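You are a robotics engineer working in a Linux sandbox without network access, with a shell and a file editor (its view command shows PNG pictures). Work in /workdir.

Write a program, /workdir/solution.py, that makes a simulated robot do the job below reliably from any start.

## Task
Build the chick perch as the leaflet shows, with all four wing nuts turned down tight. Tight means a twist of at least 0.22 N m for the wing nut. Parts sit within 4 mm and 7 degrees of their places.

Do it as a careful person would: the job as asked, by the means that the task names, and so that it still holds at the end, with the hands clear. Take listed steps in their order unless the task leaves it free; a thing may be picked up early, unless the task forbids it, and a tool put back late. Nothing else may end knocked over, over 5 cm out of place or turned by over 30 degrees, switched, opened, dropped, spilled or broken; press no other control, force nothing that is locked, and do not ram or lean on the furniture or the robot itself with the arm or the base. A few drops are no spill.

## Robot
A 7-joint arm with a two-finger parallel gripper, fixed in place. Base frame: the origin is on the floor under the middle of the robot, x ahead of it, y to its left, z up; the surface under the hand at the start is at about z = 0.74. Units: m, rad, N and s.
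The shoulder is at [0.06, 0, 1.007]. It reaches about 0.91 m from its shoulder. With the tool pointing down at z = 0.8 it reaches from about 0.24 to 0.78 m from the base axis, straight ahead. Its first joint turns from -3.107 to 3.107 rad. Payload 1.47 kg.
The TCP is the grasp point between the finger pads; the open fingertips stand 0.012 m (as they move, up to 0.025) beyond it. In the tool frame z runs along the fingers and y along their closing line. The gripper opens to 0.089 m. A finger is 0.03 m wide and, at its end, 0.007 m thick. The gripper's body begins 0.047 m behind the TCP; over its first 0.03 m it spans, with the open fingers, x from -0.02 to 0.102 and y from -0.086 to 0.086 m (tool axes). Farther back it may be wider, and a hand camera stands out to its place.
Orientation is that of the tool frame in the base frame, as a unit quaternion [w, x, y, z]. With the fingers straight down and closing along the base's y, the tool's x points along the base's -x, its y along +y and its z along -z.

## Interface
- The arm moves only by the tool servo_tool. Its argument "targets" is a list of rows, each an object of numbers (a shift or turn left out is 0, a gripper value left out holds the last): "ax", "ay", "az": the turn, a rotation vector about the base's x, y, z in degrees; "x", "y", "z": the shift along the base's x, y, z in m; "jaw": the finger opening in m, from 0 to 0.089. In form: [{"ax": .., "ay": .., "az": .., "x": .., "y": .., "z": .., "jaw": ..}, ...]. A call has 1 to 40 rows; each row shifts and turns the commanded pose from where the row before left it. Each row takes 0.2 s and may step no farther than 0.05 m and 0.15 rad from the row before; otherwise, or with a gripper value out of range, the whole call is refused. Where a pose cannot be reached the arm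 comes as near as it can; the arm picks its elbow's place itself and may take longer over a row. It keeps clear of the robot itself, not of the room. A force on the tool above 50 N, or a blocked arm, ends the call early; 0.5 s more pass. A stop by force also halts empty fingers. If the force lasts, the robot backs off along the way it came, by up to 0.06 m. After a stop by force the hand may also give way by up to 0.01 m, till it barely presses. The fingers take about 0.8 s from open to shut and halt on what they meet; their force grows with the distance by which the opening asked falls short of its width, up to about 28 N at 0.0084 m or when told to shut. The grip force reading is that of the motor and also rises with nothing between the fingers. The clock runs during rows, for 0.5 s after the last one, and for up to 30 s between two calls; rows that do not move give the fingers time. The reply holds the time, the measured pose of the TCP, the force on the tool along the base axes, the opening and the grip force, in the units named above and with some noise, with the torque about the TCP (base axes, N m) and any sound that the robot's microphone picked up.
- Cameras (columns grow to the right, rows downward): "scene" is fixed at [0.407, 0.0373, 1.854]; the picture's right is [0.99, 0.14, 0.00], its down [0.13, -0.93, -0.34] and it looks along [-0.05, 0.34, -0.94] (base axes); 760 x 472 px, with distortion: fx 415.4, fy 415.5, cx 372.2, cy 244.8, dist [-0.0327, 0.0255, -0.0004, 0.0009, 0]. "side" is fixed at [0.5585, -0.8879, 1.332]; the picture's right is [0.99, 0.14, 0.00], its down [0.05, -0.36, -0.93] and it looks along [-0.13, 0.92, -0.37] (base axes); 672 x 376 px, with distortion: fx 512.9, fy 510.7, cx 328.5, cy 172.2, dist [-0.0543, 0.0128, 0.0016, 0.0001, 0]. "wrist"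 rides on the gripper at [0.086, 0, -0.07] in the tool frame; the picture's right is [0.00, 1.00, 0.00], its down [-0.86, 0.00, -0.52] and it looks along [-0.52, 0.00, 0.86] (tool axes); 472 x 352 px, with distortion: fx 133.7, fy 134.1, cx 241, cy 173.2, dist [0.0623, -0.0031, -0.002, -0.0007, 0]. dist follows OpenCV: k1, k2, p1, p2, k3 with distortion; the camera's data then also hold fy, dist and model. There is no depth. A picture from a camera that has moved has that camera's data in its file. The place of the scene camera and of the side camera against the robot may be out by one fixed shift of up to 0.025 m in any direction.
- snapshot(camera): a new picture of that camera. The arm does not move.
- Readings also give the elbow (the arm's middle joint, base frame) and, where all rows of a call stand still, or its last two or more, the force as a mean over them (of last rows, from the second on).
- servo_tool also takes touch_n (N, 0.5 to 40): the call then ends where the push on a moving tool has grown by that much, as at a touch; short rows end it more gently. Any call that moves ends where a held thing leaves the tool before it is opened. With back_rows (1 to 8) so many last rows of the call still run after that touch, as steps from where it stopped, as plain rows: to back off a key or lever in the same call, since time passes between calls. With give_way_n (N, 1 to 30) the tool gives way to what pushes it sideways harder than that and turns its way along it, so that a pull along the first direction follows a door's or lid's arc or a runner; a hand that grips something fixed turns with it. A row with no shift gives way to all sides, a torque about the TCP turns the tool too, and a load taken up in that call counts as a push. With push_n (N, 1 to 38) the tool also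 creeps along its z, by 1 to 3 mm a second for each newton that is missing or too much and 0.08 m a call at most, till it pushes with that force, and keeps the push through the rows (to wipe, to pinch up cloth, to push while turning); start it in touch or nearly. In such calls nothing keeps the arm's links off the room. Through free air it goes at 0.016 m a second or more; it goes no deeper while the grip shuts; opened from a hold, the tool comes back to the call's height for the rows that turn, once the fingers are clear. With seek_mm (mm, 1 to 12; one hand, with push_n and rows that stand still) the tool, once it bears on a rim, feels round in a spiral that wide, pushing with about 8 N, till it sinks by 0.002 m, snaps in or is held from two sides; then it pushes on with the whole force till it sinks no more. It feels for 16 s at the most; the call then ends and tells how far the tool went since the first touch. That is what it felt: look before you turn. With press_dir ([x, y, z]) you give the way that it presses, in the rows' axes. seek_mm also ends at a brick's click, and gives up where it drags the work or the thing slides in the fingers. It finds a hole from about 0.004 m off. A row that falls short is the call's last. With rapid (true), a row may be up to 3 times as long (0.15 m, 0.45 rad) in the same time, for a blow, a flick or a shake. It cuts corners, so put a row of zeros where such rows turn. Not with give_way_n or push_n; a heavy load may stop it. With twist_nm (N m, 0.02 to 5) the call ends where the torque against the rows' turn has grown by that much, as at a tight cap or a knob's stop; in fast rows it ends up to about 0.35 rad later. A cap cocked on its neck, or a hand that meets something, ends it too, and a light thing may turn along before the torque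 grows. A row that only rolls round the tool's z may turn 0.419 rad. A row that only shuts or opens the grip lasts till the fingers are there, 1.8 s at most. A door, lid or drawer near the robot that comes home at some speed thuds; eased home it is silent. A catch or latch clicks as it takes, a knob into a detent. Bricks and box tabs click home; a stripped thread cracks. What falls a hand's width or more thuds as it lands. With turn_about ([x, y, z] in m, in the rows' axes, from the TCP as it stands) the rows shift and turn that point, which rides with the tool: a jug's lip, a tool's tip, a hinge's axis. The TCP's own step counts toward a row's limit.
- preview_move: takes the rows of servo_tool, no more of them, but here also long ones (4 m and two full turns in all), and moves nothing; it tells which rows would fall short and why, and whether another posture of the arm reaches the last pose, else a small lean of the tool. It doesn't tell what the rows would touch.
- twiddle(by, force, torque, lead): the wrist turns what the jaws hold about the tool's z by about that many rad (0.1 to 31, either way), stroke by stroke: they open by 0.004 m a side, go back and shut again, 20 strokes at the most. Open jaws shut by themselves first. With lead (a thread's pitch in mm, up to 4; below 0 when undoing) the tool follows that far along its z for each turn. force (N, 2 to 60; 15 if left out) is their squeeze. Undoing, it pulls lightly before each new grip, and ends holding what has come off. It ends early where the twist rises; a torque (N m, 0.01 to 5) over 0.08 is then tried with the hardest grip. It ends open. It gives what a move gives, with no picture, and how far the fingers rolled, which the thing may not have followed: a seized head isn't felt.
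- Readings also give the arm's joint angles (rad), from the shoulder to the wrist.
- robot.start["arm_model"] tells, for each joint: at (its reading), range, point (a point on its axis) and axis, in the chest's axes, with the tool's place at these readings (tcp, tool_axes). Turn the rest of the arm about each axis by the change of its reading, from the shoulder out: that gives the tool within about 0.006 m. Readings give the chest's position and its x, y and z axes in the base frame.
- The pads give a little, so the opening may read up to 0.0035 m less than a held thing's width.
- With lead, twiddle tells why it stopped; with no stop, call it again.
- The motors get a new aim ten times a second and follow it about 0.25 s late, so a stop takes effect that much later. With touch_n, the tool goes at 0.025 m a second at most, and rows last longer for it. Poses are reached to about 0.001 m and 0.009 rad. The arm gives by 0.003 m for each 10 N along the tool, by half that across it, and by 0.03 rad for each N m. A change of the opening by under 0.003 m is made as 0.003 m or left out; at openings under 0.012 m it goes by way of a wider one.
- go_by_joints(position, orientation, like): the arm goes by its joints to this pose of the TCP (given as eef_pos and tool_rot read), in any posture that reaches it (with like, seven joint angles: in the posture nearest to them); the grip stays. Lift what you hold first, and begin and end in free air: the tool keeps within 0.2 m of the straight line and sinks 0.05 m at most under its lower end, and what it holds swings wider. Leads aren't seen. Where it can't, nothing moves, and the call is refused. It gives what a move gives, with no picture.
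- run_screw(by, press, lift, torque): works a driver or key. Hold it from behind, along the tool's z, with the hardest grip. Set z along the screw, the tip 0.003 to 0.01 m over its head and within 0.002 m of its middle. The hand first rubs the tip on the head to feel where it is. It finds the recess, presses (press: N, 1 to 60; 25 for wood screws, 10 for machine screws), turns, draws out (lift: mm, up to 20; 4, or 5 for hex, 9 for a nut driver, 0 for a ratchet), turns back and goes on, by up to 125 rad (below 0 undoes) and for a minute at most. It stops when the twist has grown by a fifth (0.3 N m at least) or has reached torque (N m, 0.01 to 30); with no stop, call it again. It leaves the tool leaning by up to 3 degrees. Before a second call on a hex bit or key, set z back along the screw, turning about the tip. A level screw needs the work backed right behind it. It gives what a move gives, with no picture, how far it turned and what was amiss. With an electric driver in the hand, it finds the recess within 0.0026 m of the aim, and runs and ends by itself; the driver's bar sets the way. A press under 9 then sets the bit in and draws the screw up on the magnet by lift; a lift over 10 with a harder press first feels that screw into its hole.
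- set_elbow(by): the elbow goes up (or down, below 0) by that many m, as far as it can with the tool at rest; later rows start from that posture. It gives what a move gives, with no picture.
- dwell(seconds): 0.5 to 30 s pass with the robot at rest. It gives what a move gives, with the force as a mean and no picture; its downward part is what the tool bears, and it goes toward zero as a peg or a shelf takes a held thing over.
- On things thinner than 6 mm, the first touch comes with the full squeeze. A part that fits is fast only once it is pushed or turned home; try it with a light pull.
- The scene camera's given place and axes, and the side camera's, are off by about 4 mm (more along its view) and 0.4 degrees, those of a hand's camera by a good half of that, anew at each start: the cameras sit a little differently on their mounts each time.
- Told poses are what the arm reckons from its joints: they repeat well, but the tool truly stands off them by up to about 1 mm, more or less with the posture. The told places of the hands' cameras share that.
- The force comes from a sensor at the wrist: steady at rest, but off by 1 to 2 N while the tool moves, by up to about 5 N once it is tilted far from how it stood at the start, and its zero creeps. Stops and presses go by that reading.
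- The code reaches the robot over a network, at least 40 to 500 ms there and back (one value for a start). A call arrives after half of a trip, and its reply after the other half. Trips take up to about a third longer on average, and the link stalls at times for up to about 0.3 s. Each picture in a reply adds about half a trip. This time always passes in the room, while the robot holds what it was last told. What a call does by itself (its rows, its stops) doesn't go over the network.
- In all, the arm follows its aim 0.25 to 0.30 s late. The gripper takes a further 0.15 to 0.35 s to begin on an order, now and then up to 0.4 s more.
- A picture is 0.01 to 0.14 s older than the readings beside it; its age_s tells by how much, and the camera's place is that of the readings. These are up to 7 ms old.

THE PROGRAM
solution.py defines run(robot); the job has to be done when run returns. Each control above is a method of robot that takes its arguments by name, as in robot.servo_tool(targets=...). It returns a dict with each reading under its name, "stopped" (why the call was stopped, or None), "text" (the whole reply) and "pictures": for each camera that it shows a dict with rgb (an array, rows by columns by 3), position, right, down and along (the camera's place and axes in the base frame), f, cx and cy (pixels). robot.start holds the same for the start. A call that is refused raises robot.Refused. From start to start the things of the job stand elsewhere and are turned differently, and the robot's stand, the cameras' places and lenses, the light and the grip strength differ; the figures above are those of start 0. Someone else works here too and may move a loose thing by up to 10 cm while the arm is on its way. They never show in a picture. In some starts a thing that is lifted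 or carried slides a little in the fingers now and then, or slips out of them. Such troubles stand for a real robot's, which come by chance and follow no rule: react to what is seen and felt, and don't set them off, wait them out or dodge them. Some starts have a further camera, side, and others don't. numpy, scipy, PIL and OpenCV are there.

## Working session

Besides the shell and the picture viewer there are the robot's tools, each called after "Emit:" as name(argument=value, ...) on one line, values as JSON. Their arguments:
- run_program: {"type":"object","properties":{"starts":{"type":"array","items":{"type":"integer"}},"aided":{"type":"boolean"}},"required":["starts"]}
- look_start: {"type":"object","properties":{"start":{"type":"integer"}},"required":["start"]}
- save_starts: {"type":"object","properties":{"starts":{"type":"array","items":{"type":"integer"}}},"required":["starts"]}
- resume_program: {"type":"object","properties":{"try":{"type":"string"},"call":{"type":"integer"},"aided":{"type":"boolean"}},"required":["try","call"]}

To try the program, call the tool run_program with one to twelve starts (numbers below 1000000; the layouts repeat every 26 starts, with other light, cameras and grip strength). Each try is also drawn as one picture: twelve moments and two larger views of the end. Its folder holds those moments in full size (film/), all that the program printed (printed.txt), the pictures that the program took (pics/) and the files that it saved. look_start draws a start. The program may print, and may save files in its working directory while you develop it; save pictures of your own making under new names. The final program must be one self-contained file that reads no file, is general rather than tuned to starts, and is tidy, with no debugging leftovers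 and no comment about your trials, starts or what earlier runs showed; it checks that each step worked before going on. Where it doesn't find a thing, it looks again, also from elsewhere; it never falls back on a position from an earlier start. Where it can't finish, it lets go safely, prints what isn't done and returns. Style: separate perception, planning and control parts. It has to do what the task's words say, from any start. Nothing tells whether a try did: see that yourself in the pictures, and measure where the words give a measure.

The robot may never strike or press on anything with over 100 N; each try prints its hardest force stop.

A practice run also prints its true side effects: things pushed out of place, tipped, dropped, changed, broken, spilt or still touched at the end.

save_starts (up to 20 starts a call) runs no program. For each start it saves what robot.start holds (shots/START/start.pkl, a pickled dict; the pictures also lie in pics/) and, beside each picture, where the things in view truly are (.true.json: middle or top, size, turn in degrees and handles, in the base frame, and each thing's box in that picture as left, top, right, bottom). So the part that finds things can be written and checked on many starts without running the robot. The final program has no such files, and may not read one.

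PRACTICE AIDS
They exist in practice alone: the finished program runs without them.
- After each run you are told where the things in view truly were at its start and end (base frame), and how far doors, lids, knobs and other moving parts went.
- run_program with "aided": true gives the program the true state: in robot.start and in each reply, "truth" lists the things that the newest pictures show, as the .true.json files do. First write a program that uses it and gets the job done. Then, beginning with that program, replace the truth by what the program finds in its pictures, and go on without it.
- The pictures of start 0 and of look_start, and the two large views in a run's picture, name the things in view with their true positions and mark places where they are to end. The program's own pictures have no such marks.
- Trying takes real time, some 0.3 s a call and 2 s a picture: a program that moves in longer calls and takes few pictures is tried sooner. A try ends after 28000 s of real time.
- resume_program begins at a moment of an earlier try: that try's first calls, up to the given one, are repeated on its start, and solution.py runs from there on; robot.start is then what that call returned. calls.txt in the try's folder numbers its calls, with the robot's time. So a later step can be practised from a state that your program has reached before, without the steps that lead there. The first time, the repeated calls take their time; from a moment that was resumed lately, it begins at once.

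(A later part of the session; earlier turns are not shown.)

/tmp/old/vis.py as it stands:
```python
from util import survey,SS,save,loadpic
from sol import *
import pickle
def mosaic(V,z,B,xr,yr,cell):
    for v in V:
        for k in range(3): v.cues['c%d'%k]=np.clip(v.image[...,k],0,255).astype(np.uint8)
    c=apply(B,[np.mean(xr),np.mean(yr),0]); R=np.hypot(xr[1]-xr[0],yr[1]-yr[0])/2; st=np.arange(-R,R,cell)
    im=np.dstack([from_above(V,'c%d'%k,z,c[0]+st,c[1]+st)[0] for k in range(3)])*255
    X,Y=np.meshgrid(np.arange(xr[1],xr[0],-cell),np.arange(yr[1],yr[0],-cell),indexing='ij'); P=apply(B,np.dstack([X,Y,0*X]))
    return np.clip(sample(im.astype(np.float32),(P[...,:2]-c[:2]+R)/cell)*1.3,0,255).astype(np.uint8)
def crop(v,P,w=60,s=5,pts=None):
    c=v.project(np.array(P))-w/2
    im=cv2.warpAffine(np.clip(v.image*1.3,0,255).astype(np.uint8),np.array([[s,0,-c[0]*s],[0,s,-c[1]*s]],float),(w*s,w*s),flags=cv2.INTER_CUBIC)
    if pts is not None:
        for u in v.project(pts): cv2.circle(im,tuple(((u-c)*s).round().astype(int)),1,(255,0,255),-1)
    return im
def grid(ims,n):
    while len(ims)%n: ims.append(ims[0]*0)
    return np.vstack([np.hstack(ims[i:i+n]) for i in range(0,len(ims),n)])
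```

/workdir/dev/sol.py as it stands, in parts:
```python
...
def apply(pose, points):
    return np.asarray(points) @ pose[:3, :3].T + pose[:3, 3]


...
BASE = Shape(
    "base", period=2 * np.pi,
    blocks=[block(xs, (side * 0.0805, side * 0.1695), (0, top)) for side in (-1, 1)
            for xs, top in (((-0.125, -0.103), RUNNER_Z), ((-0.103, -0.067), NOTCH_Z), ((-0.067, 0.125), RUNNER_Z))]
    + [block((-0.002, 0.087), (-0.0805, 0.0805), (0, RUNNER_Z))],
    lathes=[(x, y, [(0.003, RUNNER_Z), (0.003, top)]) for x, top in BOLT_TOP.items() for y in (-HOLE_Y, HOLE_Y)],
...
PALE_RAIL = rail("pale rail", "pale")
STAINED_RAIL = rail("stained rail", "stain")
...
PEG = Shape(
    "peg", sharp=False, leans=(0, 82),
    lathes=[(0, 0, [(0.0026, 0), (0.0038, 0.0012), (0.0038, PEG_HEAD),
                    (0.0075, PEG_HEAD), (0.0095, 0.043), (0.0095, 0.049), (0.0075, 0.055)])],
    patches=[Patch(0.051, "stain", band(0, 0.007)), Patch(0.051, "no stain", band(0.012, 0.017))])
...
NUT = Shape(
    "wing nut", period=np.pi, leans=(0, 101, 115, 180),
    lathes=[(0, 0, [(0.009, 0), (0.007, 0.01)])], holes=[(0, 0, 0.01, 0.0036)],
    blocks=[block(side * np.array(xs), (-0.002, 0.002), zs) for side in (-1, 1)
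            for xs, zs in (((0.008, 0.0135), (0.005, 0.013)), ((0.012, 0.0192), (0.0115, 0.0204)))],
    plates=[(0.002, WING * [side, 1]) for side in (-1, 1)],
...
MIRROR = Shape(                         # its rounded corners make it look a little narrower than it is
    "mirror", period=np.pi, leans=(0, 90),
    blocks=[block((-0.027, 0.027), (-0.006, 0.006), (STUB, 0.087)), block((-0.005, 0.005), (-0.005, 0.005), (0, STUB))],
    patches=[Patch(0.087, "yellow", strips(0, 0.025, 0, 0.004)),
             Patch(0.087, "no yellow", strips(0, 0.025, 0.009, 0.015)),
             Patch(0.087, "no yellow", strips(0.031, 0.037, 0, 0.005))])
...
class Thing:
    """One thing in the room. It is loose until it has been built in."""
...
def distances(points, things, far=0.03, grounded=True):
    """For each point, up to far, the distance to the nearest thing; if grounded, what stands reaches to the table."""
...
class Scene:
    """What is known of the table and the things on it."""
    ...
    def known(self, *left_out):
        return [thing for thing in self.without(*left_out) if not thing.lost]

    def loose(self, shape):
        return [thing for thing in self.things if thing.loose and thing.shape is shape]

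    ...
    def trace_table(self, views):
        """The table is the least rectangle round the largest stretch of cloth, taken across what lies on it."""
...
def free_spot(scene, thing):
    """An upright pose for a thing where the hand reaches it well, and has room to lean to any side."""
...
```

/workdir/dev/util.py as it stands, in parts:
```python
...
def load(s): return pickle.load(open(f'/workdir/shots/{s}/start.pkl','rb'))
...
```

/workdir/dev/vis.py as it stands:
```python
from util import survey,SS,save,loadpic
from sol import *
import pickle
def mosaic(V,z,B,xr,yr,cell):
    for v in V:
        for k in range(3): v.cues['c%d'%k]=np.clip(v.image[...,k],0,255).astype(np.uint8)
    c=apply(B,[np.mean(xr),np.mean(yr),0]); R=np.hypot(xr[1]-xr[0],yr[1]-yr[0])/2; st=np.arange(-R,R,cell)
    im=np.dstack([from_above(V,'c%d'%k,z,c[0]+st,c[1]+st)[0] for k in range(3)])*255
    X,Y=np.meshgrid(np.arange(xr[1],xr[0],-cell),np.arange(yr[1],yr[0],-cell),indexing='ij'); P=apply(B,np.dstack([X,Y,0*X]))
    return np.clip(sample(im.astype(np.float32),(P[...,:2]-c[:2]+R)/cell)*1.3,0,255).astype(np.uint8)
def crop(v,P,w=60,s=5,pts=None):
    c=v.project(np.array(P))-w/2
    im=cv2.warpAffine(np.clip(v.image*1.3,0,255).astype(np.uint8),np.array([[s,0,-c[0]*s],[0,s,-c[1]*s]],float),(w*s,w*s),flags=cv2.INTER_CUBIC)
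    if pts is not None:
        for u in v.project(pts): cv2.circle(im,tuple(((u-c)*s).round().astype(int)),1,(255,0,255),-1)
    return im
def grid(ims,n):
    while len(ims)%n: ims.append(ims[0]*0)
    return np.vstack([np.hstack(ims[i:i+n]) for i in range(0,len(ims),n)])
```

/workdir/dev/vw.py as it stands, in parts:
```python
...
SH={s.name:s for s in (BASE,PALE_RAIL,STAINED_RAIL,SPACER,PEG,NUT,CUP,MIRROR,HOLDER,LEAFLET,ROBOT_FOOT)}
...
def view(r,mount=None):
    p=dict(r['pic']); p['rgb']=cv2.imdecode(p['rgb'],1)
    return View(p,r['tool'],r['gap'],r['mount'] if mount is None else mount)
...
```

```bash
cd /workdir; grep -v "    view\| set_e \| servo \| go_by " runs/044_start261/log.txt | cut -c1-170 | head -50; ls runs/044_start261; cat dev/vw.py | head -60
```

```text
  > survey t=0
    spot base [0.93]
    spot leaflet [0.78]
    fit base 6 score 0.66 moved [-1.3 -1.2 -0. ] [ 0.  -0.   0.2] 
    fit base 33 score 0.67 moved [-0.6 -1.7  0.4] [-0.  -0.  -0.2] 
    fit cup 39 score 0.46 moved [ 0.6  0.7 -0.1] [ 0.  0. -0.] err[1.5 1.1 0.4] yaw0.0 tilt0
    fit mirror 39 score 0.59 moved [ 1.8 -0.1 -0.1] [ 0.  -0.   2.3] err[0.1 0.3 0.4] yaw0.3 tilt0
    fit holder 39 score 0.61 moved [-1.2 -0.6  0. ] [ 0.  -0.   1.1] 
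    fit pale rail 39 score 0.96 moved [ 0.9 -0.1  0.4] [0.  0.  1.2] err[0.  0.6 0.9] yaw-0.2 tilt0
    spot pale rail [0.9]
    fit stained rail 39 score 0.83 moved [-0.9  0.5  0.4] [-0.   0.  -1.1] err[-0.1  0.7  0.9] yaw-0.1 tilt0
    fit stained rail 39 score 0.90 moved [ 0.8 -0.5  0.5] [ 0.   0.  -0.7] err[0.1 0.  1. ] yaw0.0 tilt0
    spot stained rail [0.83, 0.78]
    fit spacer 39 score 0.88 moved [ 0.4  0.  -0.2] [-0. -0.  0.] err[0.3 0.5 0.3] yaw0.0 tilt0
    fit spacer 39 score 0.84 moved [-0.3  0.3  0.2] [ 0. -0. -0.] err[-0.4 -0.2  0.7] yaw0.0 tilt0
    fit spacer 39 score 0.85 moved [0.  0.8 0.1] [-0. -0.  0.] err[-0.1  0.2  0.6] yaw0.0 tilt0
    fit spacer 39 score 0.85 moved [ 0.1 -0.9  0.2] [ 0. -0.  0.] err[0.  0.5 0.7] yaw0.0 tilt0
    fit spacer 39 score 0.87 moved [ 0.8 -0.9 -0.2] [-0.  0.  0.] err[-0.3 -0.4  0.3] yaw0.0 tilt0
    fit spacer 39 score 0.00 moved [-0.  0. -0.] [0. 0. 0.] notruth
    fit spacer 39 score 0.83 moved [-1.4 -0.6 -0.1] [-0. -0.  0.] err[-0.5 -0.1  0.4] yaw0.0 tilt0
    spot spacer [0.75, 0.74, 0.73, 0.67, 0.58, 0.53]
    fit peg 39 score 0.47 moved [0.1 0.4 0.2] [-0.  0. -0.] err[-0.  -0.1  0.7] yaw0.0 tilt0
    fit peg 39 score 0.56 moved [0.2 0.8 0.3] [-0. -0. -0.] err[-0.9  0.2 -2.2] yaw0.0 tilt5
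    fit peg 39 score 0.12 moved [-1.2  1.6 -0. ] [-0. -0.  0.] notruth
    fit peg 39 score 0.16 moved [-0.1 -0.1  0. ] [ 0. -0. -0.] notruth
    fit peg 39 score 0.17 moved [ 0.7 -0.9  0. ] [ 0.  0. -0.] notruth
    fit peg 39 score 0.31 moved [-1.7 -0.7 -0. ] [ 0. -0.  0.] notruth
    fit peg 39 score 0.00 moved [0. 0. 0.] [0. 0. 0.] notruth
    fit peg 39 score 0.20 moved [ 0.1 -1.7 -0. ] [ 0. -0.  0.] notruth
    fit peg 39 score 0.13 moved [-0.5 -3.   0. ] [0. 0. 0.] notruth
    fit peg 39 score 0.12 moved [ 3.1 -1.2 -0. ] [0. 0. 0.] notruth
    fit peg 39 score 0.19 moved [-7.   2.9  0. ] [-0. -0.  0.] notruth
    fit peg 39 score 0.08 moved [ 2.8  0.1 -0. ] [-0.  0.  0.] notruth
    fit peg 39 score 0.03 moved [-0.4  2.7  0. ] [-0. -0. -0.] notruth
    fit peg 39 score 0.28 moved [ 3.3  1.4 -0.1] [-0.  0.  0.] notruth
    spot peg [0.44, 0.43]
    fit wing nut 39 score 0.71 moved [0.3 0.3 0.3] [-0.  -0.   7.2] err[0.1 0.2 0.5] yaw1.2 tilt0
    fit wing nut 39 score 0.67 moved [-1.  -0.3  0.4] [0.  0.  2.4] err[-0.3 -0.   0.6] yaw0.5 tilt0
    fit wing nut 39 score 0.66 moved [-0.2  0.1  0.1] [ 0.  -0.   5.2] err[-0.1  0.2  0.3] yaw0.7 tilt0
    fit wing nut 39 score 0.69 moved [1.1 0.1 0.4] [-0. -0.  0.] notruth
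    spot wing nut [0.19, 0.19, 0.16, 0.11]
  > lay_pale_rail t=156
  > fetch pale rail   t=156
    grasp cost 0.1 open 50 lean 0
  > locate pale rail t=156
    fit pale rail 1 score 0.98 moved [3.1 0.3 0.1] [ 0.  -0.  -1.4] err[0.1 0.5 1.1] yaw-0.2 tilt0
    spot pale rail [0.93]
    grasp cost 0.1 open 50 lean 0
  > take pale rail   t=189
    fit pale rail 2 score 0.97 moved [0.7 0.2 0.2] [ 0.  -0.  -0.1] err[-0.2  0.4  1.3] yaw-0.3 tilt0
calls.txt
film
film.png
log.txt
pics
printed.txt
solution.py
views.pkl
from vis import *
import glob,sys
SH={s.name:s for s in (BASE,PALE_RAIL,STAINED_RAIL,SPACER,PEG,NUT,CUP,MIRROR,HOLDER,LEAFLET,ROBOT_FOOT)}
def recs(run):
    f=open(glob.glob(f'/workdir/runs/{run}*/views.pkl')[0],'rb'); out=[]
    while True:
        try: out.append(pickle.load(f))
        except EOFError: return out
def view(r,mount=None):
    p=dict(r['pic']); p['rgb']=cv2.imdecode(p['rgb'],1)
    return View(p,r['tool'],r['gap'],r['mount'] if mount is None else mount)
def edges(shape,pose,v,others=()):
    m=match_edges(shape,pose,v,list(others),2); return None if m is None else m[0]
def full(r,s=2,mark=True):
    v=view(r); im=cv2.resize(np.clip(v.image[:275]*1.25,0,255).astype(np.uint8),None,fx=s,fy=s,interpolation=cv2.INTER_CUBIC)
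    if mark:
        th=[(SH[n],p) for n,p,l in r['things'] if n not in('robot','leaflet')]
        for sh,p in th:
            e=edges(sh,p,v,[t for t in th if t[1] is not p])
            if e is not None:
                for u in v.project(e): cv2.circle(im,tuple(((u+.5)*s-.5).round().astype(int)),0,(255,0,255),-1)
    return im
if __name__=='__main__':
    R=recs(sys.argv[1]); n=list(map(int,sys.argv[2:]))
    save('a',grid([full(R[i],2 if len(n)<=2 else 1.5 if len(n)<=6 else 1) for i in n],1 if len(n)==1 else 2 if len(n)<=6 else 3))
```

```bash
cd /workdir/dev; cat src/d_scene.py
```

```text
LEAST_SCORE = {BASE: 0.55, LEAFLET: 0.3, PALE_RAIL: 0.6, STAINED_RAIL: 0.4, SPACER: 0.45, PEG: 0.35, NUT: 0.12,
               CUP: 0.4, MIRROR: 0.3, HOLDER: 0.12}
CLOSE_SCORE = 0.3                       # the least for a part that stands upright and is seen from close by
KIT = {PALE_RAIL: 1, STAINED_RAIL: 2, MIRROR: 1, CUP: 1, SPACER: 6, PEG: 2, NUT: 4}


def cell_for(shape):
    """A map's cell that suits the size of a shape's features."""
    return {BASE: 0.005, LEAFLET: 0.007, NUT: 0.0015}.get(shape, 0.003 if shape in (*RAILS, HOLDER) else 0.002)


def feet_of(shape):
    """The heights at which a loose part may stand: on the table and, for some, in the holder."""
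    return (TABLE, TABLE + SOCKET_Z) if shape in SOCKETS else (TABLE,)


def is_upright(shape, pose):
    return lean_of(pose) * max(shape.radius, shape.height) < 0.002


def plainest(shape, pose):
    """Of the poses in which a thing looks the same, the one that is simplest to plan with."""
    pose = pose @ shift(*shape.middle)
    (x, y, z), away = place_of(pose), away_at(place_of(pose))
    if shape in (SPACER, *RAILS) and pose[:3, 2] @ (UP - 0.2 * away) < 0:
        pose = pose @ turn(x=np.pi)
    if is_upright(shape, pose):
        pose = standing(x, y, yaw_of(pose), z)
    elif shape.period == 0:
        level = np.cross(UP, pose[:3, 2] - 0.001 * away)
        pose = standing(x, y, np.arctan2(level[1], level[0]), z) @ turn(x=lean_of(pose))
    return pose @ shift(*-shape.middle)


def refitted(shape, pose, views, things, spread, **options):
    """A fit, after which a rail that lies flat is put right along itself."""
    pose, score = fit(shape, pose, views, things, spread, **options)
    return Sighting(slid(pose, views) if shape in RAILS and lean_of(pose) < 0.5 else pose, score)


def refined(shape, pose, views, things):
    """A sighting of a thing at rest, fitted to the views from a first guess."""
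    twist = min(0.15, 0.004 / shape.radius)
    if is_upright(shape, pose):
        return refitted(shape, pose, views, things, (0.004, 0.004, 0.0005, 0, 0, twist * (shape.period > 0)))
    return refitted(shape, pose, views, things, (0.003, 0.003, 0.0007, 0.03, 0.03, twist),
                    pivot=shift(*apply(pose, shape.middle)))


def refined_in_hand(shape, pose, view, things, slide):
    """The pose of a held thing, which may have slid so far down the pads or, if it is long, swung in them."""
    pads = view.tool @ shift(z=fingertip(view.gap) - 0.008)
    pads[:3, 2] = way_out(view.tool)
    pads[:3, 0] = np.cross(pads[:3, 1], pads[:3, 2])
    spread = {**dict.fromkeys(RAILS, (0.001, 0.0004, slide, 0.005, 0.03, 0.005)),
              PEG: (0.0005, 0.0002, slide, 0.04, 0.06, 0),
              MIRROR: (0.0005, 0.0002, slide, 0, 0.015, 0)}.get(shape, (0.0005, 0.0002, slide, 0, 0, 0))
    return refitted(shape, pose, [view], things, spread, reaches=(5, 3, 2, 1.5), pivot=pads).pose


class Scene:
    """What is known of the table and the things on it."""

    def __init__(self):
        self.things = [Thing(ROBOT_FOOT, standing(*SHOULDER[:2]))]
        self.table = None
        self.base = None

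    @classmethod
    def from_overview(cls, views):
        """The table, the base and the leaflet, as far as views from high above show them."""
        scene = cls()
        scene.trace_table(views)
        for shape in (BASE, LEAFLET):
            for pose, _ in scene.sightings(shape, views, scene.middle, 0.7, scene.things):
                scene.add(shape, pose)
        scene.base = next((thing for thing in scene.things if thing.shape is BASE), None)
        if scene.base:
            scene.fit_base(scene.base.pose, views)
        return scene

    @property
    def complete(self):
        return {BASE, LEAFLET} <= {thing.shape for thing in self.things}

    @property
    def built(self):
        return [thing for thing in self.things if thing.shape in KIT and not thing.loose]

    def add(self, shape, pose, loose=False):
        self.things.append(Thing(shape, pose, loose))
        return self.things[-1]

    def without(self, *left_out):
        return [thing for thing in self.things if thing not in left_out]

    def known(self, *left_out):
        return [thing for thing in self.without(*left_out) if not thing.lost]

    def loose(self, shape):
        return [thing for thing in self.things if thing.loose and thing.shape is shape]

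    def within_table(self, points):
        """How far points lie inside the table's outline."""
        frame, half = self.table
        return (half - abs(apply(inv(frame), points)[..., :2])).min(-1)

    @property
    def middle(self):
        return place_of(self.table[0])

    def trace_table(self, views):
        """The table is the least rectangle round the largest stretch of cloth, taken across what lies on it."""
        steps = np.arange(-1.1, 1.1, 0.008)
        cloth = ndimage.binary_opening(from_above(views, "cloth", TABLE, steps, steps)[0] > 0.5, iterations=2)
        labels, _ = ndimage.label(ndimage.binary_dilation(cloth, iterations=8))
        rows, columns = np.nonzero(cloth & (labels == np.argmax(np.bincount(labels.ravel(), cloth.ravel()))))
        points = np.stack([steps[columns], steps[rows]], 1)
        boxes = {yaw: np.percentile(points @ turn(z=yaw)[:2, :2], [0.4, 99.6], axis=0) for yaw in np.arange(90) * DEG}
        yaw = min(boxes, key=lambda yaw: np.ptp(boxes[yaw], axis=0).prod())
        self.table = turn(z=yaw) @ standing(*boxes[yaw].mean(0)), np.ptp(boxes[yaw], axis=0) / 2

    def move_base(self, pose):
        """Puts the base, with all that is built onto it, at a new pose."""
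        motion = pose @ inv(self.base.pose)
        for thing in [self.base, *self.built]:
            thing.pose = motion @ thing.pose

    def fit_base(self, guess, views):
        pose, score = fit(BASE, guess, views, [], (0.01, 0.01, 0, 0, 0, 0.05), (5, 4, 3, 2))
        if score > LEAST_MATCH:
            self.move_base(pose)

    def find_base(self, views):
        """Finds the base anew after it has been moved."""
        self.fit_base(spot(BASE, views, self.base.place, 0.15, cell=cell_for(BASE))[0].pose, views)

    def sightings(self, shape, views, middle, span, apart_from, foot=TABLE, most=1):
        """Poses of an upright shape that none of the given things accounts for, the likeliest first."""
        found, taken = [], list(apart_from)
        rough = (LEAFLET, ROBOT_FOOT) if shape is NUT else (LEAFLET, ROBOT_FOOT, HOLDER)
        covers = [thing for thing in taken if thing.shape not in rough]
        for pose, score in spot(shape, views, middle, span, covers, foot, cell_for(shape), most=60):
            core = apply(pose, [0, 0, 0.8 * shape.height])
            on_table = self.within_table(apply(pose, shape.core)).min() > -0.03
            if score > LEAST_SCORE[shape] and on_table and distances(core[None], taken)[0] > 0.002:
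                pose, match = refined(shape, pose, views, apart_from) if shape in KIT else (pose, 1)
                if match > LEAST_MATCH:
                    found.append(Sighting(pose, score * match))
                    taken.append(Thing(shape, pose))
            if len(found) > most + 2:
                break
        return sorted(found, key=lambda sighting: -sighting.score)[:most]

    def find_holder(self, views):
        """Finds the holder, which shows by the cup and the mirror in it and keeps both square; False if it does not."""
        guess, score = spot(HOLDER, views, self.middle, 0.7, self.things, cell=cell_for(HOLDER))[0]
        if score < LEAST_SCORE[HOLDER]:
            return False
        cup, mirror = (place_of(refined(shape, guess @ socket, views, self.things).pose)
                       for shape, socket in SOCKETS.items())
        guess = standing(*cup[:2], np.arctan2(mirror[0] - cup[0], cup[1] - mirror[1]))
        parts = [self.add(shape, guess @ socket, loose=True) for shape, socket in SOCKETS.items()]
        holder = self.add(HOLDER, fit(HOLDER, guess, views, self.things, (0.001, 0.001, 0, 0, 0, 0.03)).pose)
        for thing, place in zip(parts, (cup, mirror)):
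            thing.pose = standing(*place[:2], yaw_of(holder.pose), place[2])
        return True

    def take_stock(self, views):
        """Finds the parts of the kit that stand on the table; those that do not show count as lost."""
        for shape, count in KIT.items():
            if shape not in SOCKETS:
                for pose, _ in self.sightings(shape, views, self.middle, 0.7, self.things, most=count):
                    self.add(shape, pose, loose=True)
        for peg in self.loose(PEG):     # one that touches something may be leaning on it
            if distances(apply(peg.pose, PEG.skin), self.known(peg)).min() < 0.004:
                peg.lose()
        for shape, count in KIT.items():
            for _ in range(count - len(self.loose(shape))):
                self.add(shape, standing(*self.middle[:2], z=TABLE - shape.height), loose=True).lose()

    def check(self, thing, view):
        """Brings a loose thing's pose up to date from a close view; if it is not there, it is lost."""
        shape, others = thing.shape, self.known(thing)
        if is_upright(shape, thing.pose):
            for pose, score in self.sightings(shape, [view], thing.place, 0.02, others, thing.place[2]):
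                if score > CLOSE_SCORE:
                    twist = yaw_of(pose) - yaw_of(thing.pose)
                    twist = (twist + shape.period / 2) % shape.period - shape.period / 2 if shape.period else 0.0
                    thing.pose = shift(*place_of(pose) - thing.place) @ thing.pose @ turn(z=twist)
                    return
        if thing.astray:
            thing.pose = refined(shape, thing.pose, [view], others).pose
        if not (thing.astray and shows(thing, view, others)):
            thing.lose()

    def gone_from(self, view):
        """The loose things near the camera at whose places a view shows nothing but the cloth."""
        gone = []
        for thing in self.known():
            if thing.loose and norm((thing.place - place_of(view.camera))[:2]) < 0.16:
                bare, seen = bare_share(thing, view, self.known(thing))
                if seen > 0.5 and bare > (0.92 if thing.shape in SHINY else 0.7):
                    gone.append(thing)
        return gone

    def search(self, thing, views, point, span=0.22):
        """The best sighting of a lost thing near a point, however it may lie."""
        shape, others = thing.shape, self.known(thing)
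        clues = [Clues(view, others, self.within_table) for view in views]
        under_rails = [other for other in others if other.loose or other.shape is not STAINED_RAIL]
        found = [search(shape, clues, things, point, span) for things in (others, under_rails)]
        for foot in feet_of(shape):
            for pose, _ in self.sightings(shape, views, point, span, others, foot):
                score = likeness(shape, pose[None, :3, :3], apply(pose, shape.middle)[None], clues)[0]
                found.append(Sighting(pose, 1.2 * score))
        pose, score = best_of(found)
        return Sighting(plainest(shape, refined(shape, plainest(shape, pose), views, others).pose), score)

    def built_at(self, shape, x, y):
        """The part of a kind that is built in at a place on the base, or None."""
        place = apply(self.base.pose, [x, y, 0])
        near = (thing for thing in self.built if norm((thing.place - place)[:2]) < 0.02)
        return next((thing for thing in near if thing.shape is shape), None)

    def over_seat(self, thing, seat, height, views):
        """The best sighting of a part at its seat, or up to some height over it."""
        twists = range(0, 180, 15) if thing.shape is NUT else (0,)
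        spread = (0.0015, 0.0015, 0.002, 0, 0, 0.05)
        return best_of(fit(thing.shape, shift(z=rise) @ pose, views, self.known(thing), spread)
                       for rise, pose in product(np.arange(0, height + 0.003, 0.005), spun(seat, twists)))
```

```bash
cd /workdir/dev; grep -n "tops" src/*.py | cut -c1-200; sed -n '/^class Shape/,/^class Thing/p' src/b_models.py | head -90
```

```text
src/b_models.py:74:        self.tops = np.vstack([points[points[:, 2] == points[:, 2].max()]
src/e_planning.py:102:def tops_of(things):
src/e_planning.py:103:    return np.vstack([apply(thing.pose, thing.shape.tops) for thing in things])
src/e_planning.py:111:        tops = apply(inv(tool), tops_of(things))
src/e_planning.py:112:        tops = tops[norm(tops[:, :2], axis=1) < 0.14]
src/e_planning.py:113:        least = min(distance_to(solid, tops).min(initial=least) for solid in BODY)
src/e_planning.py:232:def elbow_room(points, tops):
src/e_planning.py:233:    """The room that the hand has, as far as it matters, to lean any way round some points among the tops of things."""
src/e_planning.py:234:    rises = tops[:, 2] - points[:, 2].min()
src/e_planning.py:235:    return (norm(points[:, None, :2] - tops[:, :2], axis=2) - 0.8 * rises)[:, rises > 0.005].min(initial=0.07)
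src/e_planning.py:246:    tops, foot = tops_of(things), np.r_[thing.middle[:2], core[:, 2].min()]
src/e_planning.py:254:        return elbow_room((foot + way)[None], tops) - beyond - 0.1 * norm(way)
src/e_planning.py:417:    tops = tops_of(scene.known(thing))
src/e_planning.py:420:        return (elbow_room(apply(spot, spine), tops) - 0.02 * norm((place_of(spot) - thing.middle)[:2])
src/g_job.py:92:        tops = [thing.top for thing in self.scene.built if norm((thing.place - point)[:2]) < thing.shape.radius + 0.05]
src/g_job.py:93:        return [self.look_from(np.r_[eye, max([TABLE + 0.19 + 0.4 * size, *np.add(tops, 0.09)])]) for eye in eyes]
class Shape:
    """A kind of thing, with its foot at z = 0.

    blocks are boxes, lathes are (x, y, [(radius, z), ...]) from the bottom up, and holes are (x, y, z, radius).
    plates, as (half thickness, [(x, z), ...]), give the true edges where the blocks only come near them.
    patches tell how it looks from above, and period is the turn after which it looks the same (0: round).
    leans are the turns about its x axis, in degrees, at which it lies still.
    """

    def __init__(self, name, blocks=(), lathes=(), plates=(), holes=(), patches=(), period=0.0, sharp=True, leans=(0,)):
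        self.name, self.lathes, self.patches, self.period, self.sharp = name, lathes, patches, period, sharp
        self.leans = np.array(leans) * DEG
        self.solids = list(blocks)
        for x, y, profile in lathes:
            for (r0, z0), (r1, z1) in zip(profile, profile[1:]):
                if z1 > z0:
                    radius = (r0 + r1) / 2
                    self.solids.append(block((x - radius, x + radius), (y - radius, y + radius), (z0, z1), True))
        self.skins = [skin(solid, 0.008) for solid in self.solids]
        self.skin = np.vstack(self.skins)
        self.core = np.vstack([skin(solid._replace(half=0.7 * solid.half), 0.008) for solid in self.solids])
        self.tops = np.vstack([points[points[:, 2] == points[:, 2].max()]
                               for points in (skin(solid, 0.016) for solid in self.solids)])
        self.height = self.skin[:, 2].max()
        self.radius = norm(self.skin[:, :2], axis=1).max()
        self.middle = self.height / 2 * UP
        self.creases = ([edge for plate in plates for edge in plate_edges(*plate)]
                        or [edge for solid in blocks for edge in self.block_edges(solid)])
        for x, y, z, radius in holes:
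            outward, tangent = circle(radius)
            self.creases.append(np.hstack([[x, y, z] + radius * outward, tangent, 0 * outward + (UP if z else -UP)]))

    def holds(self, points):
        return np.min([distance_to(solid, points) for solid in self.solids], axis=0) < 0

    def block_edges(self, solid):
        for axis in range(3):
            along, side, other = np.roll(np.eye(3), -axis, axis=0)
            count = int(max(2, solid.half[axis] / 0.0015))
            steps = ((np.arange(count) + 0.5) / count * 2 - 1)[:, None]
            for first in (side, -side):
                for second in (other, -other):
                    points = solid.middle + (first + second + steps * along) * solid.half
                    seam = self.holds(points + 2e-4 * (first - second)) | self.holds(points + 2e-4 * (second - first))
                    yield np.hstack([points, 0 * points + along, 0 * points + 0.3 * (first + second)])[~seam]

    def outline(self, eye):
        """Rows of point, tangent and outward vector for the edges that may show from eye."""
        edges = list(self.creases)
        for x, y, profile in self.lathes:
            seen = eye - [x, y, 0]
            closed = np.array([(0, profile[0][1]), *profile, (0, profile[-1][1])], float)
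            normals = np.diff(closed, axis=0)[:, ::-1] * [1, -1]
            normals /= norm(normals, axis=1, keepdims=True)
            for (radius, z), below, above in zip(profile, normals, normals[1:]):
                outward, tangent = circle(radius)
                points = radius * outward + z * UP
                facing = [((seen - points) * (n[0] * outward + n[1] * UP)).sum(1) > 0 for n in (below, above)]
                shows = (facing[0] != facing[1]) | (facing[0] & (below @ above < 0.5) & self.sharp)
                edges.append(np.hstack([points + [x, y, 0], tangent, outward])[shows])
            for (r0, z0), (r1, z1) in zip(profile, profile[1:]):
                cosine = (r0 + (r1 - r0) * (seen[2] - z0) / (z1 - z0)) / norm(seen[:2]) if z1 > z0 else 1
                if abs(cosine) < 1:
                    count = int(max(1, (z1 - z0) / 0.002))
                    steps = (np.arange(count)[:, None] + 0.5) / count
                    for angle in np.arctan2(seen[1], seen[0]) + np.arccos(cosine) * np.array([-1, 1]):
                        outward = np.array([np.cos(angle), np.sin(angle), 0])
                        way = (r1 - r0) * outward + (z1 - z0) * UP
                        points = [x, y, z0] + r0 * outward + steps * way
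                        edges.append(np.hstack([points, 0 * points + way / norm(way), 0 * points + outward]))
        return np.vstack(edges)


def band(inner, outer):
    return lambda x, y: (np.hypot(x, y) >= inner) & (np.hypot(x, y) < outer)


def strips(x_near, x_far, y_near, y_far):
    """A rectangle with its mirror images about both axes."""
    return lambda x, y: (abs(x) >= x_near) & (abs(x) < x_far) & (abs(y) >= y_near) & (abs(y) < y_far)


def area(x_low, x_high, y_far):
    return lambda x, y: (x > x_low) & (x < x_high) & (abs(y) < y_far)


HOLE_Y = 0.125                          # bolts, peg holes and rail holes lie this far from the middle
NOTCH_X, FRONT_X, REAR_X = -0.085, 0.0, 0.085
NOTCH_Z, RUNNER_Z = 0.030, 0.038
RAIL_Z, SPACER_Z = 0.019, 0.045
```

```bash
cd /workdir/dev; grep -n "view " ../runs/044_start261/log.txt | awk '{print $3,$4}' | sed -n '40,62p' | tr '\n' ';'; OMP_NUM_THREADS=1 python3 vw.py 044_start261 47 49 50 52
```

```text
39 #92;40 #95;41 #107;42 #109;43 #112;44 #114;45 #117;46 #120;47 #124;48 #130;49 #138;50 #141;51 #147;52 #149;53 #151;54 #153;55 #155;56 #158;57 #162;58 #177;59 #179;60 #181;61 #183;
```

View /workdir/v/a.png

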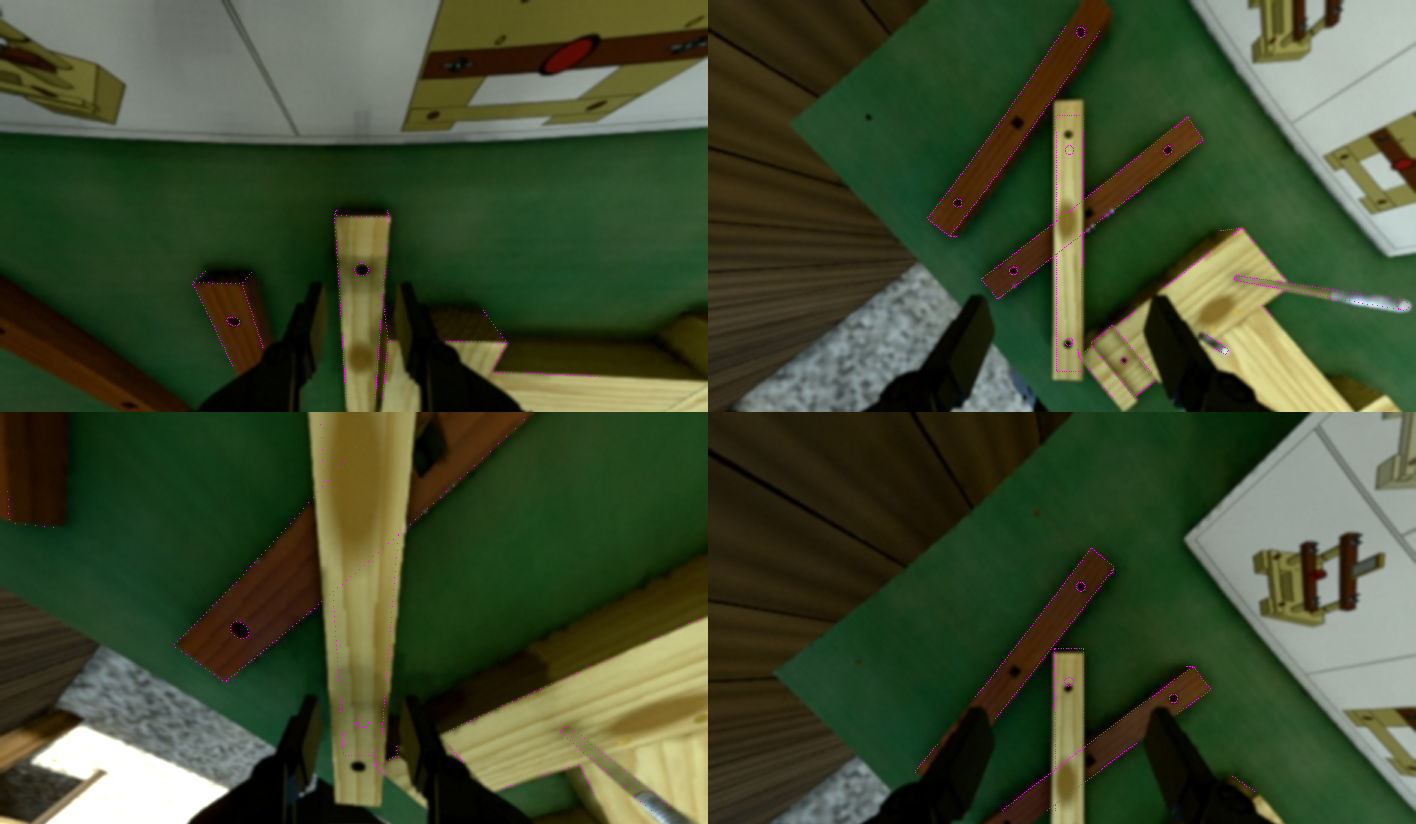

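```bash
cd /workdir/dev; sed -n '/^def distances/,/^def /p' src/*.py | head -30; sed -n '/^class Thing/,/^def /p' src/b_models.py | head -60; grep -n "pickle.dump" -B12 -A3 harness.py | head -50; ls
```

```text
def distances(points, things, far=0.03, grounded=True):
    """For each point, up to far, the distance to the nearest thing; if grounded, what stands reaches to the table."""
    least = np.full(len(points), far)
    for thing in things:
        local = apply(inv(thing.pose), points)
        upright = grounded and thing.pose[2, 2] > 0.98
        near = (local[:, 2] < thing.shape.height + far) & (np.hypot(*local.T[:2]) < thing.shape.radius + far)
        if near.any():
            gaps = [distance_to(solid, local[near], upright) for solid in thing.shape.solids]
            least[near] = np.min([least[near], *gaps], axis=0)
    return least


class Relief:
    """A map of the heights of things over a floor, each grown by a margin."""

    CELL, REACH = 0.003, 1.3

    def __init__(self, things, floor=TABLE, margin=0.0):
        self.heights = np.full([int(2 * self.REACH / self.CELL)] * 2, floor, np.float32)
        solids = [apply(thing.pose, points) for thing in things for points in thing.shape.skins]
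        for points in sorted(solids, key=lambda points: points[:, 2].max()):
            outline, top = cv2.convexHull(self.cells(points)), max(floor, points[:, 2].max() + margin)
            cv2.fillConvexPoly(self.heights, outline, top)
            if margin:
                cv2.polylines(self.heights, [outline], True, top, 2 * round(margin / self.CELL))

    def cells(self, points):
        return np.round((points[..., :2] + self.REACH) / self.CELL).astype(np.int32).clip(0, len(self.heights) - 1)

class Thing:
    """One thing in the room. It is loose until it has been built in."""

    def __init__(self, shape, pose, loose=False):
        self.shape, self.pose, self.loose = shape, pose, loose
        self.lost = False               # its pose is only a guess
        self.astray = False             # it has been lost at some time, or has not gone to its seat
        self.tries = 0                  # how often it has been chosen
        self.shunned = []               # tool poses at which taking it has failed

    @property
    def place(self):
        return place_of(self.pose)

    @property
    def middle(self):
        return apply(self.pose, self.shape.middle)

    @property
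    def top(self):
        return apply(self.pose, self.shape.skin)[:, 2].max()

    def lose(self):
        self.lost = self.astray = True


def distances(points, things, far=0.03, grounded=True):
a1.out
a2.out
au.py
build.sh
c1.py
c2.py
c3.py
cal.pkl
cl.sh
core0.py
d1.py
d10.py
d11.py
d12.py
d13.py
d14.py
d15.py
d16.py
d17.py
d18.py
d19.py
d2.py
d20.py
d21.py
d22.py
d23.py
d24.py
d25.py
d26.py
d27.py
d28.py
d29.py
d3.py
d30.py
d31.py
d32.py
d33.py
d34.py
d35.py
d36.py
d37.py
d38.py
d39.py
d4.py
d5.py
d6.out
d6.py
d7.py
d8.py
d9.py
d9b.py
drop_h.py
e1.py
e2.py
e3.py
e4.py
e5.py
ed.py
ev.sh
ev1.py
ev2.py
found.pkl
geo1.py
geo2.py
geo3.py
harness.py
held.pkl
hs.py
lay.py
lg.sh
mkres.py
o1.txt
o2.txt
o_040_start1036.txt
o_040_start230.txt
p1.npy
pegres.pkl
pegs.pkl
pl1.py
pl2.py
plugs.pkl
px.pkl
px2.pkl
q1.py
sm.py
sol.py
src
src_bak1
src_bak2
src_bak3
src_bak4
src_bak5
src_bak6
src_bak7
src_bak8
t.py
t1.py
t2.py
t3.py
t4.py
t5.py
t6.py
t7.py
t8.py
t9.py
util.py
vis.py
vw.py
xlib.py
```

```bash
cd /workdir/dev; cat harness.py | cut -c1-190 | head -110; cat drop_h.py | cut -c1-190| head -60; cat build.sh
```

```text
# ---- test harness (not part of the program) ----
import pickle as _pk, time as _time, traceback as _tb
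np.set_printoptions(precision=1, suppress=True, linewidth=200)
_log = open('log.txt', 'w'); _vf = open('views.pkl', 'wb'); _S = dict(n=0, calls=0, truth=[], b=None, clock=0)
_NAMES = {'spacer': 'round spacer', 'peg': 'wooden peg', 'cup': 'treat cup', 'mirror': 'small mirror'}
def L(*a): print(*a, file=_log, flush=True)
def _true(shape, pose):
    c = apply(pose, [0, 0, shape.height / 2]); n = _NAMES.get(shape.name, shape.name)
    ts = [t for t in _S['truth'] if t['name'] == n]
    if not ts: return ''
    t = min(ts, key=lambda t: norm(np.array(t['centre']) - c)); e = (c - t['centre']) * 1e3
    if norm(e) > 60: return 'notruth'
    dy = (yaw_of(pose) / DEG - t['yaw'] + 90) % 180 - 90 if shape.period else 0
    return f"err{e} yaw{dy:.1f} tilt{t['tilt']}"
CHAOS = {}
_C = dict(rng=None, seen={}, plan=None)
def _chaos(robot, name, kw):
    b = _S['b']
    if not CHAOS or name != 'servo_tool' or not b or not b.held or len(kw) > 1 or len(kw['targets']) < 9: return None
    if _C['rng'] is None:
        _C['rng'] = np.random.default_rng(int(np.asarray(robot.start['pictures']['wrist']['rgb'], int).sum()))
        _C['plan'] = {k: set(_C['rng'].permutation(n)[:m]) for k, (n, m) in CHAOS.items()}
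    nm = b.held.shape.name; seen = _C['seen'].setdefault(nm, [])
    if b.held in seen or _S.get('in') != 'present': return None
    seen.append(b.held)
    if len(seen) - 1 not in _C['plan'].get(nm, ()): return None
    rows = kw['targets']; k = int(_C['rng'].integers(1, len(rows) - 4))
    L('!! CHAOS', nm, k, len(rows)); print('drop', nm)
    rows = [dict(r) for r in rows[:k + 3]]; rows[k]['jaw'] = min(0.089, b.arm.gap + 0.03)
    robot.servo_tool(targets=rows); r = dict(robot.servo_tool(targets=[{'jaw': 0.0}])); r['stopped'] = 'chaos'; _S['calls'] += 1
    return r
class _Proxy:
    def __init__(s, r): s.r = r; s.start = r.start; s.Refused = r.Refused
    def __getattr__(s, name):
        def call(**kw):
            r = _chaos(s.r, name, kw) or getattr(s.r, name)(**kw); _S['calls'] += 1
            if 'truth' in r and name == 'snapshot': _S['truth'] = r['truth']
            if 'eef_pos' in r:
                _S['clock'] = r['clock']
                rows = kw.get('targets', []); tot = np.array([sum(x.get(k, 0) for x in rows) for k in ('x', 'y', 'z', 'az')]) * [1e3, 1e3, 1e3, 1]
                L('      #%d' % _S['calls'], name[:5], len(rows), tot, [x['jaw'] for x in rows if 'jaw' in x] or '', {k: v for k, v in kw.items() if k != 'targets'} or '',
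                  '->', np.array(r['eef_pos']) * 1e3, 'F', r.get('mean force', r['contact_force']), 'T', r['wrist_torque'], 'g', r['finger_gap'], 'q', np.round(np.array(r['joint angles'])[[0
                  str(r['stopped'] or '')[:60], ' | '.join(l[:90] for l in r['text'].split('\n') if 'sound' in l or 'heard' in l or 'short' in l))
            if name == 'snapshot':
                p = dict(r['pictures']['wrist']); p['rgb'] = cv2.imencode('.png', p['rgb'])[1]; b = _S['b']
                _pk.dump(dict(pic=p, tool=b.arm.tool, gap=b.arm.gap, mount=b.arm.mount, truth=r.get('truth'), call=_S['calls'],
                              things=[(t.shape.name, t.pose, t.loose) for t in b.scene.things], held=b.held and (b.held.shape.name, b.grip)), _vf); _vf.flush()
                L('    view', _S['n'], '#%d' % _S['calls']); _S['n'] += 1
            return r
        return call
_fit = fit
def fit(shape, pose, views, things, spread, *a, **k):
    r = _fit(shape, pose, views, things, spread, *a, **k); piv = k.get('pivot'); piv = pose if piv is None else piv
    d = inv(piv) @ r.pose @ inv(pose) @ piv
    if not _S.get('quiet'): L('    fit', shape.name, len(views), 'score %.2f' % r.score, 'moved', place_of(d) * 1e3, turn_between(np.eye(4), d) / DEG, _true(shape, r.pose))
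    return r
_sightings = Scene.sightings
def _s2(self, shape, *a, **k):
    r = _sightings(self, shape, *a, **k); L('    spot', shape.name, [round(float(x.score), 2) for x in r[:8]]); return r
Scene.sightings = _s2
def _wrap(cls, name):
    f = getattr(cls, name)
    def g(self, *a, **k):
        L('  >', name, *[getattr(x, 'name', None) or getattr(getattr(x, 'shape', None), 'name', '') for x in a], 't=%.0f' % _S['clock'])
        _S['in'] = name
        try: return f(self, *a, **k)
        except Setback as e:
            if not getattr(e, 'told', 0): e.told = 1; L('!! SETBACK', e); print('#%d' % _S['calls'], str(e).replace('the ', '')[:44])
            raise
    setattr(cls, name, g)
for _n in ('take', 'let_go', 'set_down', 'locate', 'hunt', 'drag_out', 'fetch', 'present', 'work_in', 'confirm', 'thread_on', 'run_down', 'recover', 'survey', 'lay_pale_rail', 'set_peg', 'se
    _wrap(Builder, _n)
_transfer = transfer
def transfer(*a, **k):
    g = _transfer(*a, **k)
    if g is not None: L('    grasp cost %.1f open %.0f lean %.0f' % (g.cost, g.opening * 1e3, np.arccos(min(1, -g.tool[2, 2])) / DEG))
    return g
def _quiet(cls, name, tag):
    f = getattr(cls, name)
    def g(self, thing, *a, **k):
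        _S['quiet'] = 1; r = f(self, thing, *a, **k); _S['quiet'] = 0
        L('    ' + tag, thing.shape.name, 'score %.2f' % r.score, 'at', apply(r.pose, thing.shape.middle) * 1e3, 'lean %.0f' % (lean_of(r.pose) / DEG),
          *(['off', (place_of(r.pose) - place_of(a[0])) * 1e3, len(a[2])] if tag == 'SEAT' else []), _true(thing.shape, r.pose))
        return r
    setattr(cls, name, g)
_quiet(Scene, 'over_seat', 'SEAT'); _quiet(Scene, 'search', 'SEARCH')
_gone = Scene.gone_from
def _g2(self, view):
    r = _gone(self, view)
    for t in r: L('!! GONE', t.shape.name, _true(t.shape, t.pose))
    return r
Scene.gone_from = _g2
_binit = Builder.__init__
def _b2(self, robot): _binit(self, robot); _S['b'] = self
Builder.__init__ = _b2
_run = run
def run(robot):
    t0 = _time.process_time()
    try: _run(_Proxy(robot))
    except Exception: L(_tb.format_exc()); print(_tb.format_exc()[-700:])
    print('cpu %.0f s, views %d, calls %d' % (_time.process_time() - t0, _S['n'], _S['calls']))

# ---- drop data (practice only) ----
def _drops(robot):
    b = Builder(robot); arm, scene = b.arm, b.scene
    b.survey()
    rng = np.random.default_rng(int(abs(scene.base.place[0]) * 1e6))
    B = lambda: scene.base.pose
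    out = []
    order = [t for s in (SPACER, NUT, PEG, CUP, MIRROR) for t in scene.loose(s)]
    rng.shuffle(order); order += scene.loose(STAINED_RAIL) + scene.loose(PALE_RAIL)
    for thing in order:
        s = thing.shape; x = rng.choice([FRONT_X, REAR_X]); y = rng.choice([-1, 1]) * HOLE_Y
        seat = {SPACER: shift(x, y, BOLT_TOP[x]), NUT: shift(x, y, BOLT_TOP[x]), PEG: shift(NOTCH_X, y, 0.05), CUP: shift(0, 0, 0.11), MIRROR: shift(REAR_X, 0, 0.15)}.get(s, standing(x, 0, 9
        seats = spun(B() @ seat, twists_of(s))
        try:
            if not b.take(thing, HOLDS[s], seats): continue
            tool = shift(z=0.035) @ seating(b.grip, b.width, seats, b.obstacles()) @ inv(b.grip)
            poses = [p for leg in travel(arm.aim, tool, b.outline(), b.obstacles(), True) for p in leg]
            rows, last = [], arm.aim
            for goal in poses:
                for p in line(last, goal): rows.append(step_between(last, p)); last = p
            k = int(rng.integers(1, min(len(rows), 38)))
            T = [dict(zip(("x", "y", "z", "ax", "ay", "az"), (r * np.repeat([1, 1 / DEG], 3)).tolist())) for r in rows[:k + 2]]
            T[k - 1]['jaw'] = min(0.089, b.width + 0.02)
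            arm.note(robot.servo_tool(targets=T))
            b.held = None; at = arm.tool @ b.grip; scene.things.remove(thing)
            arm.send([0.089]); robot.dwell(seconds=2)
            n0 = _S['n']; b.look_about(apply(at, [0, 0, s.height / 2]))
            out.append((s.name, at, n0, _S['n'])); _pk.dump(out, open('drops.pkl', 'wb'))
            n = _NAMES.get(s.name, s.name)
            ts = [t for t in _S['truth'] if t['name'] == n and all(norm(apply(o.pose, [0, 0, o.shape.height / 2]) - t['centre']) > 0.006 for o in scene.things if o.shape is s)]
            t = min(ts, key=lambda t: norm(np.array(t['centre'])[:2] - place_of(at)[:2])) if ts else None
            L('DROP', s.name, 'h %.0f' % ((at[2, 3] - TABLE) * 1e3), t and ('dist %.0f z %.0f tilt %s' % (norm(np.array(t['centre'])[:2] - place_of(at)[:2]) * 1e3, (t['centre'][2] - TABLE) *
            if t: scene.add(s, standing(*t['centre'][:2], t['yaw'] * DEG, t['centre'][2] - s.height / 2))
        except Setback as e:
            L('skip', e); b.held = None
            if thing in scene.things: scene.things.remove(thing)
_run = _drops
#!/bin/bash
cd /workdir/dev; cat src/[a-z]_*.py > sol.py
if [ "$1" = test ]; then cat sol.py harness.py > ../solution.py; fi
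if [ "$1" = final ]; then cp sol.py ../solution.py; fi
true
```

```bash
cd /workdir/dev; cat > mksc.py <<'EOF'
from vw import *
import os,re
out={}
for d in sorted(glob.glob('/workdir/runs/0[34]*_start*'),reverse=True):
    s=int(d.split('start')[1]); lay=s%26
    if lay in out or not os.path.exists(d+'/views.pkl'): continue
    f=open(d+'/views.pkl','rb'); R=[]
    try:
        while len(R)<70:
            R.append(pickle.load(f))
            if len(R[-1]['things'])>=21: break
    except EOFError: continue
    if len(R[-1]['things'])<21 or len(R)<20: continue
    sc=Scene(); sc.trace_table([view(r) for r in R[:6]])
    out[lay]=(sc.table,R[-1]['things'],os.path.basename(d))
pickle.dump(out,open('scenes.pkl','wb')); print(len(out),sorted(out))
EOF
OMP_NUM_THREADS=1 python3 mksc.py
cat > fs.py <<'EOF'
from vw import *
import time
SC=pickle.load(open('scenes.pkl','rb'))
def scene_of(lay):
    table,things,_=SC[lay]; sc=Scene(); sc.table=table; sc.things=[Thing(SH[n],p,l) for n,p,l in things]
    sc.base=next(t for t in sc.things if t.shape is BASE); return sc
if __name__=='__main__':
  t0=time.time()
  for lay in sorted(SC):
    sc=scene_of(lay); row=[]
    for sh in (PALE_RAIL,STAINED_RAIL,PEG,MIRROR,NUT):
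        t=sc.loose(sh)[0]; sp=free_spot(sc,t)
        row.append('%4.0f'%(1e3*distances(apply(sp,sh.skin),sc.known(t),0.08).min()))
    print(lay,*row,end=' | ')
  print(time.time()-t0)
EOF
OMP_NUM_THREADS=1 python3 fs.py
```

```text
26 [0, 1, 2, 3, 4, 5, 6, 7, 8, 9, 10, 11, 12, 13, 14, 15, 16, 17, 18, 19, 20, 21, 22, 23, 24, 25]
0  -16  -14   80   80   80 | 1  -16  -17   80   80   80 | 2  -17  -15   58   34   42 | 3   16  -16   80   80   80 | 4  -17  -15   80   79   80 | 5   19   19   80   80   80 | 6  -16  -17   64   32   63 | 7  -18  -18   80   79   80 | 8  -17  -17   70   59   66 | 9   24   -6   80   61   80 | 10  -16  -16   60   37   55 | 11   -4  -15   80   80   80 | 12  -17  -17   71   67   70 | 13  -10   34   80   74   80 | 14  -16  -14   80   58   79 | 15  -17  -16   80   75   80 | 16  -17  -16   80   67   71 | 17   -6  -15   80   80   80 | 18  -15  -14   77   67   80 | 19  -17  -16   80   35   61 | 20  -17  -17   69   79   80 | 21  -17  -17   65   53   64 | 22  -18  -18   80   80   80 | 23   -5  -15   80   61   68 | 24   32  -17   74   68   75 | 25  -15  -15   80   80   80 | 57.145461082458496
```

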